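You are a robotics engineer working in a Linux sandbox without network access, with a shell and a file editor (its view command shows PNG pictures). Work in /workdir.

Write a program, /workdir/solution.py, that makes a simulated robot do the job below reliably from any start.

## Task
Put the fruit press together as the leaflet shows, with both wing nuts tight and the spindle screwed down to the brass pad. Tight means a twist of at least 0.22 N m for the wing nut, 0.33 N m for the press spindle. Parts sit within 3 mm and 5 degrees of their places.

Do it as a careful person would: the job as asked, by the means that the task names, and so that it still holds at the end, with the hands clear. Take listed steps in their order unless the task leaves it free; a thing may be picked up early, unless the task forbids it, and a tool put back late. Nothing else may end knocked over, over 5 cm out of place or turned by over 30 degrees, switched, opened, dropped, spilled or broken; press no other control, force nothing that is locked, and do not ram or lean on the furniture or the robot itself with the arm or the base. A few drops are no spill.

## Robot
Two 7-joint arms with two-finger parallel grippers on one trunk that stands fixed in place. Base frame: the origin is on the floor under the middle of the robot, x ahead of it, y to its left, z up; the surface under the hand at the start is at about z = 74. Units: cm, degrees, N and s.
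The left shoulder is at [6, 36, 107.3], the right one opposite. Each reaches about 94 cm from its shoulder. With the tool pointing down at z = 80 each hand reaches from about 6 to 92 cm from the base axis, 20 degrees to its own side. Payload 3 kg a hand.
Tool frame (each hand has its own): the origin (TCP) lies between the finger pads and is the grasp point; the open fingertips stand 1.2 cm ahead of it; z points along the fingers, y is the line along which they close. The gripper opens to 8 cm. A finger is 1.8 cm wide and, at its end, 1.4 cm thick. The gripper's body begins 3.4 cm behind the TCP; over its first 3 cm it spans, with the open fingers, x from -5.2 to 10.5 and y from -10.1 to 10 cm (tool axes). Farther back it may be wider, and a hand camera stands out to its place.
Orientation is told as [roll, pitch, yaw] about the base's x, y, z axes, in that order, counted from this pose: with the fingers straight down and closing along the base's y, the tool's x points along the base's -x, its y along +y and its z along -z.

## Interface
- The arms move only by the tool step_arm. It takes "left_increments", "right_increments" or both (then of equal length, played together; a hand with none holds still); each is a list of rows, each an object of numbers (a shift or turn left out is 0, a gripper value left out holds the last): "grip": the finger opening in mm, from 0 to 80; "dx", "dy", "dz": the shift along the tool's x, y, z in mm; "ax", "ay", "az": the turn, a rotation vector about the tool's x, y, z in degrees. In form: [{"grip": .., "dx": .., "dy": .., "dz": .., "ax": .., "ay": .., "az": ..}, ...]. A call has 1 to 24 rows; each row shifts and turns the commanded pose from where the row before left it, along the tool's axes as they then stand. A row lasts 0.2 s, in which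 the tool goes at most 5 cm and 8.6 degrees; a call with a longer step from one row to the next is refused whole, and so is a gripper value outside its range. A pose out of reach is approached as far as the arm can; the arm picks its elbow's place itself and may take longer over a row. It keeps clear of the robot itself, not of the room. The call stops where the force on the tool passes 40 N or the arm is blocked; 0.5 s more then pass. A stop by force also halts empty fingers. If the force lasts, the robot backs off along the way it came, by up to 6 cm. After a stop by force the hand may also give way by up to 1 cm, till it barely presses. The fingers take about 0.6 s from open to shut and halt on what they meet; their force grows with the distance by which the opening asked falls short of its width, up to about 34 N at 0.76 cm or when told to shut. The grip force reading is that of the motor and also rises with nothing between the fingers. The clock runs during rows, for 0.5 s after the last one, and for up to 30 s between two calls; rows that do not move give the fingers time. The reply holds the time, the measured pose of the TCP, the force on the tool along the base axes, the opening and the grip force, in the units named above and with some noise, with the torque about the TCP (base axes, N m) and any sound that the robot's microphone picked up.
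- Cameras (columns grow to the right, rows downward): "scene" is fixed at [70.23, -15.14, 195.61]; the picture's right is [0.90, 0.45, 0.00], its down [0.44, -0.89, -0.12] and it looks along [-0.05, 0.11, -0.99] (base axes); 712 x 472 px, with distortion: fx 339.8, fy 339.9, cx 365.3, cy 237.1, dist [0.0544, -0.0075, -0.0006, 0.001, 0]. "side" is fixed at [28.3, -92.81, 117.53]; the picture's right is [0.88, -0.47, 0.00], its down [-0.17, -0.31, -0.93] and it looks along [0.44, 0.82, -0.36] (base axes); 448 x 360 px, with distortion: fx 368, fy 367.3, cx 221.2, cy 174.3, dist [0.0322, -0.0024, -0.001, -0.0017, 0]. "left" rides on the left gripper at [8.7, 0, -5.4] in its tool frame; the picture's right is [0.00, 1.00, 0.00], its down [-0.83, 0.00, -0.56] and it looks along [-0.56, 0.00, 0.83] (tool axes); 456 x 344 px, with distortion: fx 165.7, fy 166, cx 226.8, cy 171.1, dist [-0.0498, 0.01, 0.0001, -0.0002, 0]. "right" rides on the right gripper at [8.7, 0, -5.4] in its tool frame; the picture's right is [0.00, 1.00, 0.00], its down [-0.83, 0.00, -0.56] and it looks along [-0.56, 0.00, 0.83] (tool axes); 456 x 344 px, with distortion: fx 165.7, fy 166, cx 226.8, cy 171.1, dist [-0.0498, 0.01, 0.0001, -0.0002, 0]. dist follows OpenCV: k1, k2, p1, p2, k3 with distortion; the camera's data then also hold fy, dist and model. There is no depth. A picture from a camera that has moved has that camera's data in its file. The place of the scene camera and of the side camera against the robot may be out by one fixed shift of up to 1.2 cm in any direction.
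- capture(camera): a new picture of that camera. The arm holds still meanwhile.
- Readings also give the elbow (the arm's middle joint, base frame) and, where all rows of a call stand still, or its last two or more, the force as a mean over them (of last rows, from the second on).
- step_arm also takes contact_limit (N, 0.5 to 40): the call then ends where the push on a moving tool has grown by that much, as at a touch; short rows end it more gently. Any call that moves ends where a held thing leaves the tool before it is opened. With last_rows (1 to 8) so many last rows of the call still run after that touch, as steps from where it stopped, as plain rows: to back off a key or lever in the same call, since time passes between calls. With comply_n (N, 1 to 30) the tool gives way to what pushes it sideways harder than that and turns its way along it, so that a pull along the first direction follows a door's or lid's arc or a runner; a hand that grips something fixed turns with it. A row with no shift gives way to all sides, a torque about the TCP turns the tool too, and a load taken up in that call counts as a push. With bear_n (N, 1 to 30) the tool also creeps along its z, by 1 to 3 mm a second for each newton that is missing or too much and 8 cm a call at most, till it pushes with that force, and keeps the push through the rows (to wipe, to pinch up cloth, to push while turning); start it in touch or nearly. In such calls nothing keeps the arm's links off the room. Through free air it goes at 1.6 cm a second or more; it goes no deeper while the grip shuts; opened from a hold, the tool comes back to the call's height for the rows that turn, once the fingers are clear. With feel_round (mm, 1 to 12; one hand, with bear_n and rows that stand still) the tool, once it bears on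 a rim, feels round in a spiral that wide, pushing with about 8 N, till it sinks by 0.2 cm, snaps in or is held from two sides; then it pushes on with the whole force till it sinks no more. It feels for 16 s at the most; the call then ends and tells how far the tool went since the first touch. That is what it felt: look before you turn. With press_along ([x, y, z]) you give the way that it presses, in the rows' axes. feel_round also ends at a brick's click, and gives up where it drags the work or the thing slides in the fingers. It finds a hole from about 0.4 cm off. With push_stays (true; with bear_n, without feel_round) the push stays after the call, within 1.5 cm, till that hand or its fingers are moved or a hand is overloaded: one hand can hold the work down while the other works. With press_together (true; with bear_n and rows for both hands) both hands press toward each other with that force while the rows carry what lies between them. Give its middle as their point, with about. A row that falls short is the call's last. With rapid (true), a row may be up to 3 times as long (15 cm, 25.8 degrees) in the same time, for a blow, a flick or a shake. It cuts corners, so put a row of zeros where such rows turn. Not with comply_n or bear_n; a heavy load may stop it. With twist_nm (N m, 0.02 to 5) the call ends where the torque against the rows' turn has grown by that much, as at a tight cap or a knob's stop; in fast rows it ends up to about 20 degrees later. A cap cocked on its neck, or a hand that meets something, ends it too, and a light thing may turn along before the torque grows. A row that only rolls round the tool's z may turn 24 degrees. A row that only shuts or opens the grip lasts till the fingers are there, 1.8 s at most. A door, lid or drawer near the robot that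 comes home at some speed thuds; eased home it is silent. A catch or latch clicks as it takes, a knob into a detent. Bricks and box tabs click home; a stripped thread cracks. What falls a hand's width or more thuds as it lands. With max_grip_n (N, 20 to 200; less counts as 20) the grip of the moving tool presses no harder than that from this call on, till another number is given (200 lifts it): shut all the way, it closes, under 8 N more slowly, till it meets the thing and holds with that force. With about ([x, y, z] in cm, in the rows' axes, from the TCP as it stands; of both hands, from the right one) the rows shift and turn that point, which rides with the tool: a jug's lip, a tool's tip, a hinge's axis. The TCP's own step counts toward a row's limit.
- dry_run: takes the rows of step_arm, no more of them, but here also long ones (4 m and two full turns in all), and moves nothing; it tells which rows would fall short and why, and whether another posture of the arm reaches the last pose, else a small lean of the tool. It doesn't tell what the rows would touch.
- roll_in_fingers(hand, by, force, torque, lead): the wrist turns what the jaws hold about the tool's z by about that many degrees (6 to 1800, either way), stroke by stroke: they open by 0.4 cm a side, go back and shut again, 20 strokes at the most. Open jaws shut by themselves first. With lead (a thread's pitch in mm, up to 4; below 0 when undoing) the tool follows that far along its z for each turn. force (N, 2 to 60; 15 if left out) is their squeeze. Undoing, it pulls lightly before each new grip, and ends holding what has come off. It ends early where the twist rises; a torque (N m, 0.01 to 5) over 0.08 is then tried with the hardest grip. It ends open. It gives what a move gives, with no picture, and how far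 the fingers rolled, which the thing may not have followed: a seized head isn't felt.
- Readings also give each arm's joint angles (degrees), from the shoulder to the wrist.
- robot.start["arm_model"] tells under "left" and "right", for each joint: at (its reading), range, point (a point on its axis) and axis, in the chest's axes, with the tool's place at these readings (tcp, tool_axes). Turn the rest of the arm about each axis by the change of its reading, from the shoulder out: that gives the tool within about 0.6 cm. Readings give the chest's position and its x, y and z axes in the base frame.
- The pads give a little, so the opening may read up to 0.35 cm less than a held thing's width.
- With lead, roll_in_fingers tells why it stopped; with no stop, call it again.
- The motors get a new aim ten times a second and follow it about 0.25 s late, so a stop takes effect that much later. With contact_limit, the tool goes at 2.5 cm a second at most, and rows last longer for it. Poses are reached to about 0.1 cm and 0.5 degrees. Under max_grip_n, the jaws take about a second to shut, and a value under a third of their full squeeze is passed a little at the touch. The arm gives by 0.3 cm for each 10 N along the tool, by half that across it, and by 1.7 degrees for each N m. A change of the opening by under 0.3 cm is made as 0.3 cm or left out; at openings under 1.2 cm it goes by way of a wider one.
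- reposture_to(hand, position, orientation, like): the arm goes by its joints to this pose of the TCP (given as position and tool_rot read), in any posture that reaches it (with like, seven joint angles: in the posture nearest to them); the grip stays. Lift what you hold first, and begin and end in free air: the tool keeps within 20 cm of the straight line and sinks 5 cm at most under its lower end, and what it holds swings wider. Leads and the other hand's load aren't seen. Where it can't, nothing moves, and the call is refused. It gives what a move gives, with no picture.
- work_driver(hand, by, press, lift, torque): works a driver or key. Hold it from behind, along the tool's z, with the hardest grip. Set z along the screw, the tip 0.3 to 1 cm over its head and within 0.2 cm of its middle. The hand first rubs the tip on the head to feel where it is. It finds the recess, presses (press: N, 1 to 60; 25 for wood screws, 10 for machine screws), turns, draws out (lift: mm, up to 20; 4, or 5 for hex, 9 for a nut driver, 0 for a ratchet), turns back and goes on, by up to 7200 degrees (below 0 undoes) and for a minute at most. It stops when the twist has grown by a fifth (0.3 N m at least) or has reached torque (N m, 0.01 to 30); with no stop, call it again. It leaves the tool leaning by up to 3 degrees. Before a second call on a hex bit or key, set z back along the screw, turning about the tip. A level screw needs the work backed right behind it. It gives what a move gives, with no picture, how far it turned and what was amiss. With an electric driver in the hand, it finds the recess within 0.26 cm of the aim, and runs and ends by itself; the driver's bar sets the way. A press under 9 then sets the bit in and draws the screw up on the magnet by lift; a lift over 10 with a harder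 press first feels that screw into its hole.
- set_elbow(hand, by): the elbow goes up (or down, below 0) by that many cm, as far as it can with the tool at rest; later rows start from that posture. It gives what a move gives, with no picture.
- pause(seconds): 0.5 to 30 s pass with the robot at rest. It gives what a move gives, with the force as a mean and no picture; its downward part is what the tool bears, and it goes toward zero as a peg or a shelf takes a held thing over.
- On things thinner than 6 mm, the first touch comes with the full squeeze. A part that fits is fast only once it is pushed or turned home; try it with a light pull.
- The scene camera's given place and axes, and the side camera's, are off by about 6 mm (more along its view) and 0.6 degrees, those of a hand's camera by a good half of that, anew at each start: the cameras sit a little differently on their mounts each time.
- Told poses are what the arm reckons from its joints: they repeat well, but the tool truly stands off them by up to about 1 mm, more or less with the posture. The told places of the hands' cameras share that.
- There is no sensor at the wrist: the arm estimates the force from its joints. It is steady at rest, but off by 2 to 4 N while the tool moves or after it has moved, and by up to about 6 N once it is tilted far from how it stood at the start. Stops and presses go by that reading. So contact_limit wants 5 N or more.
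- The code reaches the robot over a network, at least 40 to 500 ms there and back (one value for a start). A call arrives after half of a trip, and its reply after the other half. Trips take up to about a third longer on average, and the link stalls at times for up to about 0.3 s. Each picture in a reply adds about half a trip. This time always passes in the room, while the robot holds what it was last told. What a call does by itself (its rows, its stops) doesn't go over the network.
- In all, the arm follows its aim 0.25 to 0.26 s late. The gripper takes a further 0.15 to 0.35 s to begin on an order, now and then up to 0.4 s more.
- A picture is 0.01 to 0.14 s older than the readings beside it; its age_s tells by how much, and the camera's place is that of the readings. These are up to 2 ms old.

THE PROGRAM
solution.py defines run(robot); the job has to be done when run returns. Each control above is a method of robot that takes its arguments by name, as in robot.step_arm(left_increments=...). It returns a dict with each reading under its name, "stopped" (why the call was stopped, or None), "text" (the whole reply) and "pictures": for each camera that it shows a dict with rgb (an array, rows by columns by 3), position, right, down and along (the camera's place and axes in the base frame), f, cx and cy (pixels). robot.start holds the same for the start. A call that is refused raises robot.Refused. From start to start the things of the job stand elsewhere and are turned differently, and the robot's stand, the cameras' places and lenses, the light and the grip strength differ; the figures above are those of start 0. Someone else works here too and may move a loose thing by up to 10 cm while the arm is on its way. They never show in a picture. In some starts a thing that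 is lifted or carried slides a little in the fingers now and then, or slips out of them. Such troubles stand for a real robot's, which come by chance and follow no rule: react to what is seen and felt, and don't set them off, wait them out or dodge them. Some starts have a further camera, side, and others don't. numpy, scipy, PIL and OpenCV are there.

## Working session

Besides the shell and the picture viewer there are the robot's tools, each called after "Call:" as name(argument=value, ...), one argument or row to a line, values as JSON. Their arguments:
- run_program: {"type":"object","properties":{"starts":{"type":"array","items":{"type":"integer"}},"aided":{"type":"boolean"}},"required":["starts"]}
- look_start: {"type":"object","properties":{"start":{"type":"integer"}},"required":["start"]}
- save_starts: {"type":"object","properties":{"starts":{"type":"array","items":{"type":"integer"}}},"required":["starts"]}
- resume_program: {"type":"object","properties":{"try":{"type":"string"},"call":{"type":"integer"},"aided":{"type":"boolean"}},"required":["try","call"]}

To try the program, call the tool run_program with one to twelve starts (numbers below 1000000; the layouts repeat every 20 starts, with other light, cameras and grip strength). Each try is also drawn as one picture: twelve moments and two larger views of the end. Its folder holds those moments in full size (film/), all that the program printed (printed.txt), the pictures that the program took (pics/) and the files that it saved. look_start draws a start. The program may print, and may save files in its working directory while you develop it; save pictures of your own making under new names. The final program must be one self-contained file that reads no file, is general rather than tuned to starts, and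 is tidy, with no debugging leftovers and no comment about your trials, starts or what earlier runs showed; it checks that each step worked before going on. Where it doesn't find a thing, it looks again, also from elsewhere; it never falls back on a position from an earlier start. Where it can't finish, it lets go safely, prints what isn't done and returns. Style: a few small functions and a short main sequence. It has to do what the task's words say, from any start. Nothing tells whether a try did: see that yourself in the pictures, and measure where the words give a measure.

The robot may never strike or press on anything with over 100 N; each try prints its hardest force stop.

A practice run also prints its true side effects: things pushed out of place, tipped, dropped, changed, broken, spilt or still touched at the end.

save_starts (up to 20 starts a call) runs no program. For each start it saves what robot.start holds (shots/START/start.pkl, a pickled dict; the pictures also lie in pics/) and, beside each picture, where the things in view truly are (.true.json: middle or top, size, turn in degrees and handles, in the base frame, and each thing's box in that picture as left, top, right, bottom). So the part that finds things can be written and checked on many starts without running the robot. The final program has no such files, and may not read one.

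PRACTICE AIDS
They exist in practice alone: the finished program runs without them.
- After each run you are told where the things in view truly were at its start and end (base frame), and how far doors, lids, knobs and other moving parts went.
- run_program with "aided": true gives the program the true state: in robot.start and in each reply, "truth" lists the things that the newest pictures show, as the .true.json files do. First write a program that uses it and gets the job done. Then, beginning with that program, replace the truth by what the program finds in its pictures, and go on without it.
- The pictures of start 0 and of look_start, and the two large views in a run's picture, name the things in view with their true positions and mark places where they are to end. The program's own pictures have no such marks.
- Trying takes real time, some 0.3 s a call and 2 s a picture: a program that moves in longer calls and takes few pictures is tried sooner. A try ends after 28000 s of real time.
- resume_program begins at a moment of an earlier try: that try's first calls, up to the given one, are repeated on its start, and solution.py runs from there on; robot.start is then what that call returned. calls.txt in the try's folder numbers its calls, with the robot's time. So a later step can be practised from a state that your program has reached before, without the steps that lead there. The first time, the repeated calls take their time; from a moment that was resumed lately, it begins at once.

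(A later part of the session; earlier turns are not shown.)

View /workdir/tmp/a.png

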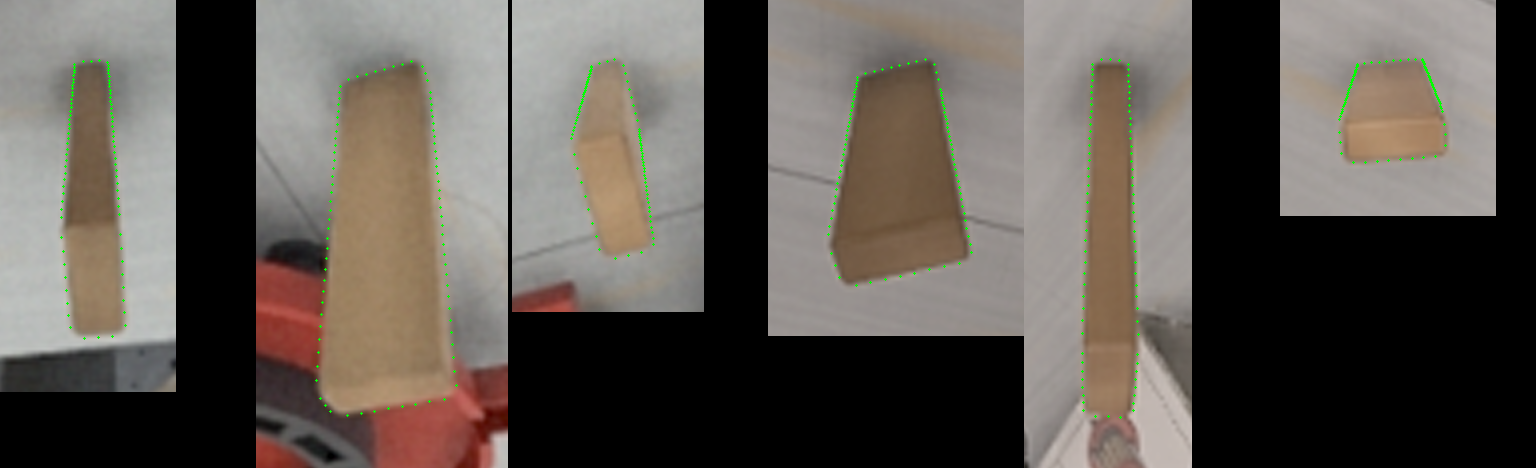

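```bash
cd /workdir; ls; wc -l src/*.py; cat build.sh; cat src/a_geom.py src/b_view.py
```

```text
__pycache__
build.sh
pics
runs
shots
solution.py
src
src_025
start0
tmp
  264 src/a_geom.py
  125 src/b_view.py
  107 src/b_wplan.py
   68 src/b_xcloud.py
  138 src/c_arm.py
  340 src/d_bench.py
   53 src/dev.py
  308 src/e_hands.py
   91 src/f_screw.py
  189 src/g_job.py
 1683 total
#!/bin/bash
# usage: build.sh [state] exp.py
cd /workdir; cat src/[a-g]_*.py src/dev.py "$@" > solution.py; python3 -m py_compile solution.py
import collections
import contextlib
import copy
import functools
import heapq
import itertools

import cv2
import numpy as np
from scipy.ndimage import map_coordinates
from scipy.spatial import cKDTree
from scipy.spatial.transform import Rotation


# ---------------------------------------------------------------- poses (cm, degrees)

def frame(at=(0, 0, 0), yaw=0.0, pitch=0.0, roll=0.0):
    pose = np.eye(4)
    pose[:3, :3] = Rotation.from_euler("xyz", [roll, pitch, yaw], degrees=True).as_matrix()
    pose[:3, 3] = at
    return pose


def shift(x=0.0, y=0.0, z=0.0):
    pose = np.eye(4)
    pose[:3, 3] = x, y, z
    return pose


def nudge(six):
    """The pose that a shift and a rotation vector describe."""
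    pose = shift(*six[:3])
    pose[:3, :3] = cv2.Rodrigues(np.radians(np.array(six[3:6], float)))[0]
    return pose


def up(pose, height):
    return shift(z=height) @ pose


def offset(a, b):
    """Shift and rotation vector from pose a to pose b, in the axes of a."""
    step = inv(a) @ b
    return np.r_[step[:3, 3], Rotation.from_matrix(step[:3, :3]).as_rotvec(degrees=True)]


def carry(pose, points):
    return np.asarray(points, float) @ pose[:3, :3].T + pose[:3, 3]


def heading(pose):
    return np.degrees(np.arctan2(pose[1, 0], pose[0, 0]))


def lean(pose):
    return np.degrees(np.arccos(np.clip(pose[2, 2], -1, 1)))


def level(pose):
    return frame(pose[:3, 3], heading(pose))


def apart(a, b):
    return norm(a[:3, 3] - b[:3, 3])


def wrap(angle, period=360.0):
    return (angle + period / 2) % period - period / 2


def polar(radius, angle, z=0.0):
    return np.array([radius * np.cos(np.radians(angle)), radius * np.sin(np.radians(angle)), z])


inv, norm = np.linalg.inv, np.linalg.norm
DOWN = np.diag([-1.0, 1.0, -1.0, 1.0])


def tool(at, yaw=0.0, pitch=0.0):
    """A hand that points down; a positive pitch raises its camera."""
    return frame(at, yaw, pitch) @ DOWN


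# ---------------------------------------------------------------- solids

def line(a, b, gap=0.3):
    """Points and directions along a straight edge, clear of its ends."""
    length = norm(np.subtract(b, a))
    trim = min(0.25, 0.3 * length) / length
    along = np.linspace(trim, 1 - trim, max(3, int(length / gap)))[:, None]
    return np.hstack([a + along * np.subtract(b, a), np.subtract(b, a) / length + 0 * along])


def circle(radius, at=(0, 0, 0), gap=0.3):
    angle = np.linspace(0, 2 * np.pi, max(20, int(2 * np.pi * radius / gap)), endpoint=False)
    c, s = np.cos(angle), np.sin(angle)
    return np.c_[at + radius * np.c_[c, s, 0 * c], -s, c, 0 * c]


def rectangle(x, y, pose):
    corners = carry(pose, np.array([(-1, -1, 0), (1, -1, 0), (1, 1, 0), (-1, 1, 0)]) * [x / 2, y / 2, 0])
    return np.vstack([line(corners[k - 1], corners[k]) for k in range(4)])


def slab(start, way, half):
    """Where rays enter and leave the layers between -half and half."""
    way = np.where(abs(way) < 1e-9, 1e-9, way)
    a, b = (-half - start) / way, (half - start) / way
    return np.minimum(a, b), np.maximum(a, b)


def outside(excess):
    return norm(np.maximum(excess, 0), axis=1) + np.minimum(excess.max(1), 0)


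class Box:
    def __init__(self, x, y, z, pose=np.eye(4)):
        spans = np.sort(np.array([s if np.ndim(s) else (-s / 2, s / 2) for s in (x, y, z)], float))
        self.pose = pose @ shift(*spans.mean(1))
        self.back = inv(self.pose)
        self.half = np.diff(spans)[:, 0] / 2

    def skin(self):
        axes = [np.linspace(-h, h, 2 + int(2 * h / 0.9)) for h in self.half]
        grid = np.stack(np.meshgrid(*axes), -1).reshape(-1, 3)
        return grid[(abs(grid) > self.half - 1e-6).any(1)]

    def distance(self, points):
        return outside(abs(points) - self.half)

    def hides(self, points, eye, grow):
        enter, leave = slab(points, eye - points, self.half + grow)
        return np.maximum(enter.max(1), 0) < np.minimum(leave.min(1), 1)

    def outline(self, eye):
        edges = [np.zeros((0, 6))]
        for k, a, b in itertools.product(range(3), (-1, 1), (-1, 1)):
            i, j = (k + 1) % 3, (k + 2) % 3
            if (a * eye[i] > self.half[i]) != (b * eye[j] > self.half[j]):
                ends = np.tile(self.half, (2, 1))
                ends[:, i], ends[:, j], ends[0, k] = a * self.half[i], b * self.half[j], -self.half[k]
                edges.append(line(*ends))
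        return np.vstack(edges)


class Tube:
    def __init__(self, radius, z, bore=0.0, pose=np.eye(4)):
        self.pose = pose @ shift(z=np.mean(z))
        self.back = inv(self.pose)
        self.radius, self.bore, self.half = radius, bore, (z[1] - z[0]) / 2

    def skin(self):
        levels = np.linspace(-self.half, self.half, 2 + int(2 * self.half / 0.9))
        return np.vstack([circle(r, (0, 0, z), 0.9)[:, :3] for z in levels for r in {self.radius, self.bore or self.radius}])

    def distance(self, points):
        r = norm(points[:, :2], axis=1)
        radial = np.maximum(r - self.radius, self.bore - r) if self.bore else r - self.radius
        return outside(np.c_[radial, abs(points[:, 2]) - self.half])

    def hides(self, points, eye, grow):
        way = eye - points
        a = (way[:, :2] ** 2).sum(1) + 1e-12
        middle = -(points[:, :2] * way[:, :2]).sum(1) / a
        miss = ((points[:, :2] + middle[:, None] * way[:, :2]) ** 2).sum(1)
        outer, inner = (np.sqrt(np.maximum(max(r, 0) ** 2 - miss, 0) / a) for r in (self.radius + grow, self.bore - grow))
        enter, leave = slab(points[:, 2], way[:, 2], self.half + grow)
        enter, leave = np.maximum(np.maximum(enter, 0), middle - outer), np.minimum(np.minimum(leave, 1), middle + outer)
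        return (enter < leave) & ~((enter > middle - inner) & (leave < middle + inner))

    def outline(self, eye):
        edges = [np.zeros((0, 6))]
        for end, (radius, side) in itertools.product((-1, 1), ((self.radius, 1), (self.bore, -1))):
            if radius:
                rim = circle(radius, (0, 0, end * self.half))
                wall_seen = side * ((eye - rim[:, :3])[:, :2] * rim[:, :2]).sum(1) > 0
                edges.append(rim[wall_seen != (end * eye[2] > self.half)])
        if norm(eye[:2]) > self.radius:
            for side in (-1, 1):
                angle = np.degrees(np.arctan2(eye[1], eye[0]) + side * np.arccos(self.radius / norm(eye[:2])))
                edges.append(line(polar(self.radius, angle, -self.half), polar(self.radius, angle, self.half)))
        return np.vstack(edges)


class Shape:
    """Solids, and the rims of the dark holes in their upper faces."""

    def __init__(self, solids, holes=(), drawn=None):
        self.solids, self.drawn = solids, solids[:drawn]
        self.holes = np.vstack([np.zeros((0, 6)), *holes])
        self.skin = np.vstack([carry(s.pose, s.skin()) for s in solids])
        self.low, self.high = self.skin.min(0), self.skin.max(0)
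        self.middle = (self.low + self.high) / 2

    def distance(self, points):
        return np.min([s.distance(carry(s.back, points)) for s in self.solids], axis=0)

    def hides(self, points, eye, grow):
        return np.any([s.hides(carry(s.back, points), carry(s.back, eye), grow) for s in self.solids], axis=0)

    def edges(self, eye):
        """The edges seen from an eye: rows of point, direction and a flag for the rim of a hole."""
        facing = eye[2] - self.holes[:, 2] > 0.15 * norm(eye - self.holes[:, :3], axis=1)
        rows = [np.c_[self.holes, np.ones(len(self.holes))][facing]]
        for solid in self.drawn:
            edge = solid.outline(carry(solid.back, eye))
            rows.append(np.c_[carry(solid.pose, edge[:, :3]), edge[:, 3:] @ solid.pose[:3, :3].T, np.zeros(len(edge))])
        rows = np.vstack(rows)
        return rows[~self.hides(rows[:, :3], eye, -0.02)]


def joined(parts):
    """One shape from several (shape, pose) pairs."""
    solids, holes = [], []
    for shape, pose in parts:
        holes.append(np.c_[carry(pose, shape.holes[:, :3]), shape.holes[:, 3:] @ pose[:3, :3].T])
        for solid in map(copy.copy, shape.drawn):
            solid.pose, solid.back = pose @ solid.pose, inv(pose @ solid.pose)
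            solids.append(solid)
    return Shape(solids, holes)


# ---------------------------------------------------------------- the parts, each with its origin under its middle

TABLE = 74.0
ROD, FLOOR, SHOULDER, ROD_TOP = 9.2, 3.0, 15.2, 17.8
RODS = [shift(x=side * ROD) for side in (1, -1)]
SOCKETS = [frame(polar(6.0, angle, 0.4), angle - 90) for angle in range(15, 360, 30)]
SLOTS = [shift(4.6 * (k - 2.5), row, 0.6) for row in (3, -3) for k in range(6)]
ACROSS = frame(roll=90)

PAN = Shape([Tube(11.97, (2.5, 4.38), 11.5)]
            + [Tube(0.7, (FLOOR + 3, SHOULDER), pose=rod) for rod in RODS]
            + [Tube(0.4, (SHOULDER, ROD_TOP), pose=rod) for rod in RODS]
            + [Tube(0.7, (FLOOR, FLOOR + 3), pose=rod) for rod in RODS] + [Tube(11.5, (2.4, FLOOR))], drawn=5)
RIM, POSTS = Shape(PAN.solids[:1]), Shape(PAN.solids[1:5])
TIPS = Shape([Tube(0.76, (SHOULDER - 0.11, SHOULDER - 0.1), pose=rod) for rod in RODS] + PAN.solids[3:5], drawn=2)
RING = Shape([Tube(7.24, (0, 2.0), 5.08)] + [Tube(1.4, (0, 0.8), 0.8, rod) for rod in RODS],
             [rectangle(2.48, 1.08, socket @ shift(z=1.6)) for socket in SOCKETS])
RACK = Shape([Box(27.9, 10.0, (0, 2.6))])
STAVE = Shape([Box(2.4, 1.0, (0, 10.0))])
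HOOP = Shape([Tube(7.14, (0, 1.43), 5.05)])
RAM = Shape([Tube(4.81, (0, 1.78)), Tube(1.9, (1.8, 10.8))], [circle(1.24, (0, 0, 10.8), 0.2)])
PAD = Shape([Tube(1.16, (0, 1.58))])
BAR = Shape([Box(22.0, 3.2, (0, 1.6))],
            [circle(0.7, (0, 0, 1.6), 0.15)] + [circle(0.47, (side * ROD, 0, 1.6)) for side in (1, -1)])
NUT = Shape([Tube(0.9, (0, 1.2))] + [Box((side * 0.9, side * 2.0), 0.4, (0.3, 2.05)) for side in (1, -1)],
            [circle(0.41, (0, 0, 1.2))], drawn=0)
BLOCK = Shape([Box(6.0, 6.0, (0, 3.6))], [circle(0.8, (0, 0, 3.6), 0.15)])
SPINDLE = Shape([Tube(0.72, (-4.93, 4.93), pose=shift(z=7.55) @ ACROSS), Tube(1.19, (6.5, 8.57)), Tube(0.66, (0.6, 6.5)),
                 Tube(0.5, (0, 0.6))])
LYING = frame((7.52, 0, 0.59), pitch=-84.8)
LEAFLET = Shape([Box((0, 1), 42, (0, 33), frame(pitch=28)), Box((0, 16), 42, (0, 0.5))])

PALM = Shape([Box(4.4, 20.4, (-7, -3.4)), Box(6.4, 20.4, (-11.5, -7)), Box((-5.2, -2), 3.2, (-8.6, -4.2)),
              Box((7.8, 11.3), 2.8, (-8.2, -4.2)), Box((2, 8), 1.2, (-9.5, -6.5)), Tube(4.5, (-22, -11.5)),
              Box((-2, 7), (-9, 0), (-16, -11.5)), Tube(5.5, (-29, -22))])


@functools.lru_cache
def fingers(opening):
    layers = ((1.8, 0, 1.4, -0.7, 1.2), (2.1, 0.6, 2.2, -1.9, -0.7), (2.1, 0.6, 2.7, -3.5, -1.9))
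    return Shape([Box(width, (side * (opening / 2 + inner), side * (opening / 2 + outer)), (back, front))
                  for side in (1, -1) for width, inner, outer, back, front in layers])


# ---------------------------------------------------------------- pictures

MOUNT = np.array([[0, -0.8273, -0.5618, 8.65], [1, 0, 0, 0], [0, -0.5618, 0.8273, -5.35], [0, 0, 0, 1.0]])


class View:
    """One picture, with the camera that took it."""

    def __init__(self, picture, arm=None):
        self.arm, self.told = arm, np.eye(4)
        self.raw = picture, arm and (arm.pose.copy(), arm.opening, arm.side)  # dev
        axes = np.array([picture[key] for key in ("right", "down", "along")], float).T
        self.told[:3, :3], self.told[:3, 3] = Rotation.from_matrix(axes).as_matrix(), picture["position"]
        self.focal = np.array([picture["f"], picture.get("fy", picture["f"])])
        self.centre = np.array([picture["cx"], picture["cy"]])
        self.dist = np.array(picture.get("dist", np.zeros(5)), float)
        self.rgb = np.asarray(picture["rgb"], np.float32)
        self.soft = cv2.GaussianBlur(self.rgb, (0, 0), 0.5)
        self.light = cv2.GaussianBlur((self.rgb / 255) ** 2.2, (0, 0), 0.5)
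        self.hand = arm.pose.copy() if arm else None
        self.jaws = fingers(arm.opening) if arm else None

    @property
    def camera(self):
        return self.told @ self.arm.skew if self.arm else self.told

    def pixels(self, points, camera=None):
        seen = carry(inv(self.camera if camera is None else camera), points)
        x, y = (seen[:, :2] / np.maximum(seen[:, 2:], 0.5)).T
        r, (k1, k2, p1, p2, k3) = np.minimum(x * x + y * y, 4.0), self.dist
        gain = 1 + r * (k1 + r * (k2 + r * k3))
        bent = np.c_[x * gain + 2 * p1 * x * y + p2 * (r + 2 * x * x), y * gain + p1 * (r + 2 * y * y) + 2 * p2 * x * y]
        return bent * self.focal + self.centre

    def shows(self, points, others=()):
        """Which points lie in the picture, behind neither the hand nor the other (shape, pose) pairs."""
        eye, pixels = self.camera[:3, 3], self.pixels(points)
        shown = ((pixels > 4) & (pixels < np.array(self.rgb.shape[1::-1]) - 5)).all(1)
        shown &= carry(inv(self.camera), points)[:, 2] > 1
        if self.arm:
            way = carry(inv(self.hand), points) - carry(inv(self.hand), eye)
            shown &= way[:, 2] > -0.36 * way[:, 0]
            others = [*others, (self.jaws, self.hand)]
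        for shape, pose in others:
            shown &= ~shape.hides(carry(inv(pose), points), carry(inv(pose), eye), 0.15)
        return shown

    def profiles(self, image, pixels, normals, steps):
        side = np.c_[-normals[:, 1], normals[:, 0]]
        spots = (pixels[:, None, None] + steps[:, None, None] * normals[:, None, None]
                 + np.array([-0.8, 0, 0.8])[:, None] * side[:, None, None])
        return np.stack([map_coordinates(image[..., k], [spots[..., 1], spots[..., 0]], order=1, mode="nearest").mean(2)
                         for k in range(3)], -1)

    def snap(self, pixels, normals, dark, reach):
        """How far along its normal each point's nearest clear edge lies, and how strong it is."""
        steps = np.arange(-reach - 1.25, reach + 1.3, 0.25)
        profile = self.profiles(self.soft, pixels, normals, steps)
        change = profile[:, 6:] - profile[:, :-6]
        bright = (profile[:, 6:] + profile[:, :-6]).mean(2) / 2
        slope = np.where(dark[:, None], change.sum(2) / np.sqrt(3), norm(change, axis=2)) * np.sqrt(100 / (bright + 20))
        peak = (slope[:, 1:-1] >= slope[:, :-2]) & (slope[:, 1:-1] >= slope[:, 2:])
        score = np.where(peak, slope[:, 1:-1] * np.exp(-0.5 * (steps[4:-4] / reach) ** 2), 0)
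        found = steps[4:-4][score.argmax(1)]
        steps = np.arange(-1.75, 1.8, 0.25)
        profile = self.profiles(self.light, pixels + found[:, None] * normals, normals, steps)
        slope = (np.diff(profile, axis=1) * (profile[:, -4] - profile[:, 3])[:, None]).sum(2)
        slope = np.maximum(slope - 0.3 * slope.max(1, keepdims=True), 0) + 1e-12
        return found + slope @ (steps[1:] - 0.125) / slope.sum(1), score.max(1)

    def match(self, shape, pose, reach, others):
        """The shape's visible edge points, their normals in the picture, and where and how clearly they show."""
        edges = shape.edges(carry(inv(pose), self.camera[:3, 3]))
        edges = edges[self.shows(carry(pose, edges[:, :3]), others)]
        pixels = self.pixels(carry(pose, edges[:, :3]))
        along = self.pixels(carry(pose, edges[:, :3] + 0.01 * edges[:, 3:6])) - pixels
        normals = np.c_[-along[:, 1], along[:, 0]] / norm(along, axis=1)[:, None]
        found, strength = self.snap(pixels, normals, edges[:, 6] > 0, reach)
        weight = np.clip((strength - 6) / 20, 0, 1) * np.where(edges[:, 6] > 0, 1.5, 1.0)
        return edges[:, :3], normals, pixels + found[:, None] * normals, weight


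def solve(misfit, weight, start, spread, tolerance):
    """Robust Gauss-Newton steps, with the unknowns drawn toward zero within their spread."""
    x, free = start.copy(), np.flatnonzero(spread)
    error = misfit(x)
    slope = np.stack([(misfit(x + 1e-3 * np.eye(len(x))[k]) - error) / 1e-3 for k in free], 1)
    for widen in (3, 2, 1, 1, 1):
        now = error + slope @ (x - start)[free]
        trust = weight / (1 + (now / (tolerance * widen)) ** 2) / (2.5 * tolerance) ** 2
        stiffness = slope.T * trust @ slope + np.diag(spread[free] ** -2.0)
        x[free] -= np.linalg.solve(stiffness, slope.T @ (trust * now) + x[free] / spread[free] ** 2)
    return x


STANDING = (1.5, 1.5, 0.04, 0, 0, 10)
SKEW = (0.4, 0.4, 0.4, 0.5, 0.5, 0.5)


def fit(shape, guess, views, spread=STANDING, reach=5, others=(), calibrate=False, pivot=None):
    """The pose at which the shape's edges meet those in the views, and the share of them that does.
    The spread counts in the axes of the pivot. With calibrate, the camera's error on its mount is found as well."""
    arm, x = views[0].arm, np.zeros(12)
    pivot = guess if pivot is None else pivot
    rest = inv(pivot) @ guess
    spread = np.r_[spread, np.multiply(SKEW, calibrate)].astype(float)
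    if calibrate:
        x[6:] = offset(np.eye(4), arm.skew)
    for radius in [*np.geomspace(reach, 1.5, 2 + int(reach / 1.3)), 1.5]:
        matches = [view.match(shape, pivot @ nudge(x) @ rest, radius, others) for view in views]
        weight = np.concatenate([match[3] for match in matches])
        if (weight > 0).sum() < 8:
            return guess, 0.0

        def misfit(x):
            pose, skew = pivot @ nudge(x) @ rest, nudge(x[6:])
            return np.concatenate([((view.pixels(carry(pose, points), view.told @ skew if calibrate else None) - found) * normals).sum(1)
                                   for view, (points, normals, found, _) in zip(views, matches)])

        x = solve(misfit, weight, x, spread, max(0.25, radius / 5))
        if calibrate:
            arm.skew = nudge(x[6:])
    return pivot @ nudge(x) @ rest, np.mean((abs(misfit(x)) < 0.8) & (weight > 0.1))
```

```bash
cd /workdir; cat src/b_wplan.py src/b_xcloud.py src/c_arm.py
```

```text
# ---------------------------------------------------------------- finding things by their colours

CELL = 1 / 3


def ramp(value, low, high):
    return np.clip((value - low) / (high - low), 0, 1)


def table_colour(view):
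    grid = np.mgrid[25:105:1.5, -65:65:1.5, TABLE:TABLE + 1].reshape(3, -1).T
    u, v = view.pixels(grid[view.shows(grid)]).astype(int).T
    colours = np.vstack([view.soft[v, u], view.soft[-8, ::40]])
    grey = colours[(np.ptp(colours, axis=1) < 0.2 * colours.max(1)) & (colours.max(1) > 90)]
    return np.median(grey if len(grey) else colours, axis=0)


def tones(rgb, table):
    """How much each cell looks like each of the materials."""
    r, g, b = np.moveaxis(np.log((rgb + 8) / (table + 8)), -1, 0).astype(np.float32)
    red, brass = ramp(r - 2 * g + b, 0.2, 0.45), ramp(g - b - 1.6 * (r - g), 0.1, 0.28)
    wood = ramp(g - b, 0.05, 0.12) * ramp(r - g, 0.03, 0.08) * (1 - red) * (1 - brass)
    tinted = np.maximum(np.maximum(red, brass), wood)
    around = cv2.medianBlur(np.clip(160 + 100 * g, 0, 255).astype(np.uint8), 19) / np.float32(100) - 1.6
    odd = ramp(abs(g - around), 0.05, 0.25)
    return dict(red=red, brass=brass, wood=wood, oak=wood * ramp(r - b, 0.3, 0.4), tinted=tinted, steel=odd * (1 - tinted),
                pale=np.maximum(wood * ramp(r, -0.2, 0), ramp(r, 0.1, 0.25) * ramp(r - b, 0.03, 0.1) * (1 - red)),
                hole=ramp(cv2.morphologyEx(g, cv2.MORPH_BLACKHAT, cv2.getStructuringElement(cv2.MORPH_ELLIPSE, (5, 5))), 0.05, 0.5),
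                dark=ramp(-r, 0.35, 0.65) * (1 - ramp(r - g, 0.12, 0.25)),
                bare=(1 - odd) * (1 - tinted) * (1 - ramp(abs(g + 0.05), 0.25, 0.45)) * (1 - ramp(g - r, 0.05, 0.12)))


class Plan:
    """What several views show of a stretch of the table, as seen from straight above at any height."""

    def __init__(self, views, middle, half):
        self.views, self.layers = [(view, table_colour(view)) for view in views], {}
        self.corner = np.subtract(middle[:2], half)
        self.count = (2 * np.broadcast_to(half, 2)).astype(int)

    def layer(self, z):
        if z not in self.layers:
            grid = np.mgrid[:self.count[0], :self.count[1], :1].reshape(3, -1).T + np.r_[self.corner + CELL, TABLE + z]
            sums, total = {}, 1e-6
            for view, table in self.views:
                way = view.camera[:3, 3] - grid
                weight = view.shows(grid) * np.maximum(way[:, 2], 0) ** 2 / norm(way, axis=1) ** 4 * 1e3
                maps = np.c_[view.pixels(grid), weight].reshape(*self.count, 3).astype(np.float32)
                maps[..., 2] = cv2.erode(maps[..., 2], np.ones((2, 2)))
                u, v, weight = cv2.split(cv2.resize(maps, None, fx=3, fy=3))
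                for name, tone in tones(cv2.remap(view.soft, u, v, cv2.INTER_LINEAR, borderMode=cv2.BORDER_REPLICATE), table).items():
                    sums[name] = sums.get(name, 0) + weight * tone
                total = total + weight
            self.layers[z] = {name: value / total for name, value in sums.items()}
        return self.layers[z]

    def score(self, marks, yaw):
        total = 0
        for tone, z, weight, points in marks:
            cells = np.round(carry(frame(yaw=yaw), points[:, :3])[:, :2] / CELL).astype(int)
            size = abs(cells).max()
            kernel = np.zeros((2 * size + 1,) * 2, np.float32)
            np.add.at(kernel, tuple((cells + size).T), weight / len(cells))
            total = total + cv2.filter2D(self.layer(z)[tone], -1, kernel, borderType=cv2.BORDER_CONSTANT)
        return total

    def best(self, marks, yaws, avoid=()):
        """The place on the table where the marks fit best, clear of the points to avoid, and its score."""
        scores = np.array([self.score(marks, yaw) for yaw in yaws])
        cells = np.moveaxis(np.indices(scores.shape[1:]), 0, -1) * CELL + self.corner
        if len(avoid):
            scores[:, cKDTree(np.array(avoid)[:, :2]).query(cells, distance_upper_bound=2)[0] < 1.2] = -1
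        k, i, j = np.unravel_index(scores.argmax(), scores.shape)
        return frame((*cells[i, j], TABLE), yaws[k]), scores.max()


def rounds(*radii, at=(0, 0, 0)):
    return np.vstack([circle(radius, at, 0.7) for radius in radii])


def frames(*sizes):
    return np.vstack([rectangle(x, y, np.eye(4)) for x, y in sizes])


EYES = np.vstack([rounds(1.1, at=rod[:3, 3]) for rod in RODS])
FIGURES = {5.5: (2.9, (16, 4, -12)), 14.1: (7.5, (15.6, 5.5, -5, -15.2)), 22.4: (11.9, (15.6, 5.5, -5, -15.2))}
MARKS = {
    "leaflet": [("tinted", z, weight, np.vstack([rounds(*radii, at=(x, y, 0)) for y in row]))
                for z, (x, row) in FIGURES.items() for weight, radii in ((0.5, (0.5, 1.2)), (-0.5, (5,)))],
    "pan": [("red", 3.6, 1, rounds(9.3, 10.3, 11.3)), ("red", 3.6, -1, rounds(13.2))],
    "ring": [("dark", 1.6, 0.7, rounds(5.6, 6.7)), ("dark", 0.8, 0.3, EYES), ("dark", 1.6, -1, rounds(2, 3.5, 11.8))],
    "rack": [("wood", 2.6, 1, frames((26.5, 8.6), (24, 2))), ("wood", 2.6, -0.6, frames((31, 12.5)))],
    "hoop": [("red", 1.6, 1, rounds(5.7, 6.5)), ("red", 1.6, -1, rounds(2, 4, 8.2))],
    "ram": [("wood", 1.6, 0.8, rounds(2.5, 4.2)), ("wood", 10.8, 0.2, rounds(1.5)), ("wood", 1.6, -0.8, rounds(6, 7)),
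            ("dark", 3.6, -0.3, rounds(0.3))],
    "pad": [("brass", 1.6, 1, rounds(0.3, 0.7)), ("tinted", 0.8, -1, rounds(2.2, 2.8))],
    "bar": [("red", 1.6, 1, frames((21, 2.2))), ("red", 1.6, -1, frames((24, 5.4)))],
    "block": [("pale", 3.6, 0.7, frames((4.8, 4.8), (3.4, 3.4))), ("pale", 3.6, -0.4, rounds(0.3)), ("bare", 1.6, 0.3, frames((9, 9))),
              ("pale", 3.6, -0.3, frames((7.6, 7.6))), ("bare", 3.6, -0.4, rounds(0.3))],
    "spindle": [("dark", 1.6, 0.7, frames((0.6, 8.6))), ("steel", 0.8, 0.3, line((2, 0, 0), (7, 0, 0))),
                ("dark", 1.6, -0.7, frames((4.4, 12))), ("steel", 0.8, -0.3, line((-3, 0, 0), (-7, 0, 0)))],
    "nut": [("steel", 1.2, 0.3, rounds(0.7)), ("steel", 1.6, 0.2, line((-2, 0, 0), (2, 0, 0))), ("hole", 1.2, 0.4, rounds(0.1)),
            ("hole", 1.2, -0.4, rounds(0.8)), ("bare", 1.2, 0.3, rounds(2.7, 3.3)), ("tinted", 1.2, -1, rounds(0.7, 1.6)),
            ("steel", 1.2, -0.6, rounds(2.7, 3.3)), ("dark", 1.2, -0.6, rounds(2.7))],
}


# ---------------------------------------------------------------- finding a thing that lies anyhow

CUBE, CUBES = 0.4, (90, 90, 56)


class Cloud:
    """How much each small cube over a stretch of the table looks like a thing of that shape and tone.
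    What the other things hide counts neither way, and what those of a like colour explain counts little."""

    def __init__(self, views, shape, tone, others, alike, middle):
        self.corner, self.shape, self.random = np.r_[middle[:2] - 18, TABLE - 1.4], shape, np.random.default_rng(0)
        cubes = np.indices(CUBES).reshape(3, -1).T * CUBE + self.corner
        votes = np.array([map_coordinates(tones(view.soft, table_colour(view))[tone], view.pixels(cubes).T[::-1], order=0)
                          for view in views])
        likely = (votes.sum(0) > 1.3) & (cubes[:, 2] > TABLE)
        self.cubes, total, count = cubes[likely], 0, 0
        for view, vote in zip(views, votes[:, likely]):
            eye, shown = view.camera[:3, 3], view.shows(self.cubes, others)
            behind = eye + (self.cubes - eye) * (eye[2] - TABLE) / np.maximum(eye[2] - self.cubes[:, 2:], 0.1)
            total, count = total + shown * (vote * np.where(view.shows(behind, alike), 2, 1.15) - 1), count + shown
        self.values = np.where(count > 0, total / np.maximum(count, len(views) / 2), -0.5)
        self.volume = np.full(CUBES, -1.0)
        self.volume[likely.reshape(CUBES)] = self.values
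        points = self.random.uniform(shape.low - 1.5, shape.high + 1.5, (20000, 3))
        depth = shape.distance(points)
        self.core, self.shell = points[depth < -0.1][:120], points[(depth > 0.9) & (depth < 1.5)][:120]

    def scores(self, poses):
        """For each pose, how well the cloud fills the shape and leaves its surroundings free."""
        def values(points):
            cells = (poses[:, :3, :3] @ points.T + poses[:, :3, 3:] - self.corner[:, None]) / CUBE
            return map_coordinates(self.volume, cells.swapaxes(0, 1), order=1, cval=-0.3)

        return values(self.core).mean(1) - np.maximum(values(self.shell), 0).mean(1)

    def shaken(self, poses, size):
        """The poses, each turned and shifted at random about a point of the shape."""
        steps, pivots = np.tile(np.eye(4), (len(poses), 1, 1)), self.random.choice(self.core, len(poses))
        steps[:, :3, :3] = Rotation.from_rotvec(self.random.normal(0, 0.25 * size, (len(poses), 3))).as_matrix()
        steps[:, :3, 3] = pivots - (steps[:, :3, :3] @ pivots[..., None])[..., 0] + self.random.normal(0, 0.5 * size, pivots.shape)
        return poses @ steps

    def candidates(self, steepest, count=10):
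        """Poses that fit the cloud well, differ from each other and lean by no more than that angle."""
        def rated(poses):
            return np.where(poses[:, 2, 2] >= np.cos(np.radians(steepest)), self.scores(poses), -np.inf)

        if not len(self.values) or self.values.max() < 0.2:
            return []
        weights, poses = np.maximum(self.values, 0) ** 2, np.tile(np.eye(4), (8000, 1, 1))
        poses[:, :3, :3] = Rotation.from_quat(self.random.normal(size=(len(poses), 4))).as_matrix()
        poses[:, :3, 3] = (self.random.choice(self.cubes, len(poses), p=weights / weights.sum())
                           - (poses[:, :3, :3] @ self.random.choice(self.core, len(poses))[..., None])[..., 0])
        poses = poses[np.argsort(-rated(poses))[:200]]
        scores = rated(poses)
        for size in np.geomspace(1.5, 0.15, 150):
            tried = self.shaken(poses, size)
            new = rated(tried)
            poses, scores = np.where((new > scores)[:, None, None], tried, poses), np.maximum(new, scores)
        found = []
        for pose in poses[np.argsort(-scores)]:
            if all(self.shape.distance(carry(inv(other) @ pose, self.shape.skin)).max() > 0.35 for other in found):
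                found.append(pose)
            if len(found) == count:
                break
        return found


# ---------------------------------------------------------------- the arms

class Setback(Exception):
    """A step did not go as planned."""


class NoWay(Setback):
    """An arm cannot take a thing from where it is to where it should go."""


class Arm:
    def __init__(self, robot, side):
        self.robot, self.side, self.skew = robot, side, np.eye(4)
        self.sign = 1 if side == "left" else -1
        self.shoulder = np.add(robot.start["chest position"], (6, 36 * self.sign, 0))
        self.read(robot.start)
        self.aim, self.settled = self.pose.copy(), 1
        self.load, self.held, self.busy, self.calibrated = None, None, True, False

    def read(self, reply):
        self.reply = reply
        roll, pitch, yaw = reply[self.side + "_tool_rot"]
        self.pose = frame(reply[self.side + "_position"], yaw, pitch, roll) @ DOWN
        self.opening = reply[self.side + "_opening"]
        self.force = np.array(reply[self.side + "_ft_force"], float)
        self.torque = np.array(reply[self.side + "_torque"], float)

    def order(self, control, **arguments):
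        try:
            self.read(control(**arguments))
        except self.robot.Refused as refusal:
            raise Setback(f"the {self.side} arm refused a move ({refusal})")

    def send(self, rows, **options):
        """Plays rows and keeps track of the commanded pose. Tells why they stopped, or None."""
        for first in range(0, len(rows), 24):
            batch, before = rows[first:first + 24], self.pose
            self.order(self.robot.step_arm, **{self.side + "_increments": batch}, **options)
            for row in batch:
                six = np.array([row.get(key, 0.0) for key in ("dx", "dy", "dz", "ax", "ay", "az")])
                self.aim = self.aim @ nudge(six / [10, 10, 10, 1, 1, 1])
            miss = offset(self.aim, self.pose)
            if self.reply["stopped"] or norm(miss[:3]) > 1.5 or norm(miss[3:]) > 5:
                self.aim, self.settled = self.pose.copy(), 1
            if self.reply["stopped"]: show(self, "  STOP")  # dev
            if self.load and self.opening < 0.3:
                thing, self.load = self.load, None
                thing.lose((before + self.pose)[:2, 3] / 2)
                raise Setback(f"the {thing.name} has slipped out of the fingers")
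            if self.reply["stopped"]:
                return self.reply["stopped"]
        return None

    def rows(self, poses):
        rows, last = [], self.aim
        for pose in poses:
            six = offset(last, pose) * [10, 10, 10, 1, 1, 1]
            rows.append(dict(zip(("dx", "dy", "dz", "ax", "ay", "az"), map(float, six))))
            last = pose
        return rows

    def azimuth(self, pose):
        way = pose[:3, 3] - self.shoulder
        return np.degrees(np.arctan2(way[1], way[0]))

    def angles(self, pose):
        """Roll, pitch and yaw, with the yaw in the turn that the wrist can take."""
        angles = Rotation.from_matrix((pose @ DOWN)[:3, :3]).as_euler("xyz", degrees=True)
        middle = self.azimuth(pose) - 45 * self.sign
        return np.r_[angles[:2], middle + wrap(angles[2] - middle)]

    def stretch(self, pose):
        """How far the wrist has to be from the shoulder, less what the arm can span."""
        way = carry(inv(pose), self.shoulder) + (0, 0, 20.7)
        return np.hypot(norm(way[:2]) - 8.8, way[2]) - 71.9

    def twist(self, pose):
        """How far the wrist is turned from the middle of its range."""
        return wrap(heading(pose @ DOWN) - self.azimuth(pose) + 45 * self.sign)

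    def within_reach(self, pose, spare=2.5):
        while self.stretch(pose) > -spare and norm(pose[:2, 3] - self.shoulder[:2]) > 30:
            pose = shift(*polar(-0.5, self.azimuth(pose))) @ pose
        return pose

    def reaches(self, poses):
        """Asks the robot whether the hand could pass through these poses."""
        steps = [step for a, b in zip((self.aim, *poses), poses) for step in self.path(a, b)[::-12][::-1]]
        try:
            reply = self.robot.dry_run(**{self.side + "_increments": self.rows(steps[-24:])})
        except self.robot.Refused:
            return True
        if any("would fall short" in key for key in reply): print("dry", reply["text"][:300])  # dev
        return not any("would fall short" in key for key in reply)

    def path(self, start, end, pace=4.0):
        """Poses along a straight line, eased at both ends."""
        a, b = self.angles(start), self.angles(end)
        if norm(offset(start, end)[3:]) < 25:
            b = a + wrap(b - a)
        count = max(norm(end[:3, 3] - start[:3, 3]) / pace, abs(b - a).sum() / 8.3)
        weights = np.ones(1) if count < 0.5 else np.r_[0.5, np.ones(max(0, int(np.ceil(count)) - 1)), 0.5]
        return [frame(start[:3, 3] + s * (end[:3, 3] - start[:3, 3]), *(a + s * (b - a))[::-1]) @ DOWN
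                for s in np.cumsum(weights) / weights.sum()]

    def move(self, *poses, pace=4.0, grip=None, **options):
        steps = [step for a, b in zip((self.aim, *poses), poses) for step in self.path(a, b, pace)]
        rows = self.rows(steps)
        if grip is not None:
            rows[0]["grip"] = float(10 * grip)
        return self.send(rows, **options)

    def go(self, *poses, pace=4.0, grip=None):
        """A move through free air."""
        stopped = self.move(*poses, pace=pace, grip=grip)
        miss = offset(poses[-1], self.pose)
        if stopped or norm(miss[:3]) > 0.6 or norm(miss[3:]) > 2.5:
            print(self.reply["text"][:600], miss)  # dev
            raise Setback(f"the {self.side} hand did not arrive ({stopped or 'out of reach'})")
        self.settled = min(self.settled + 1, 8)
        self.aim = self.aim @ nudge(offset(self.aim, self.pose) / self.settled)

    def raise_elbow(self):
        """Undoes the elbow's slow drift to the side, which would wind the shoulder up to its end."""
        _, lift, swivel = self.reply[self.side + "_joint angles"][:3]
        if abs(swivel) > 20 and abs(lift) > 12 and lean(self.pose @ DOWN) < 35 and not self.load:
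            self.order(self.robot.set_elbow, hand=self.side, by=20)
            self.aim, self.settled = self.pose.copy(), 1
            print("  elbow", lift, swivel, self.reply[self.side + "_joint angles"][:3])  # dev

    def grip(self, opening, **options):
        self.send([{"grip": float(10 * opening)}], **options)

    def look(self):
        self.send([{}])
        return View(self.robot.capture(camera=self.side)["pictures"][self.side], self)
```

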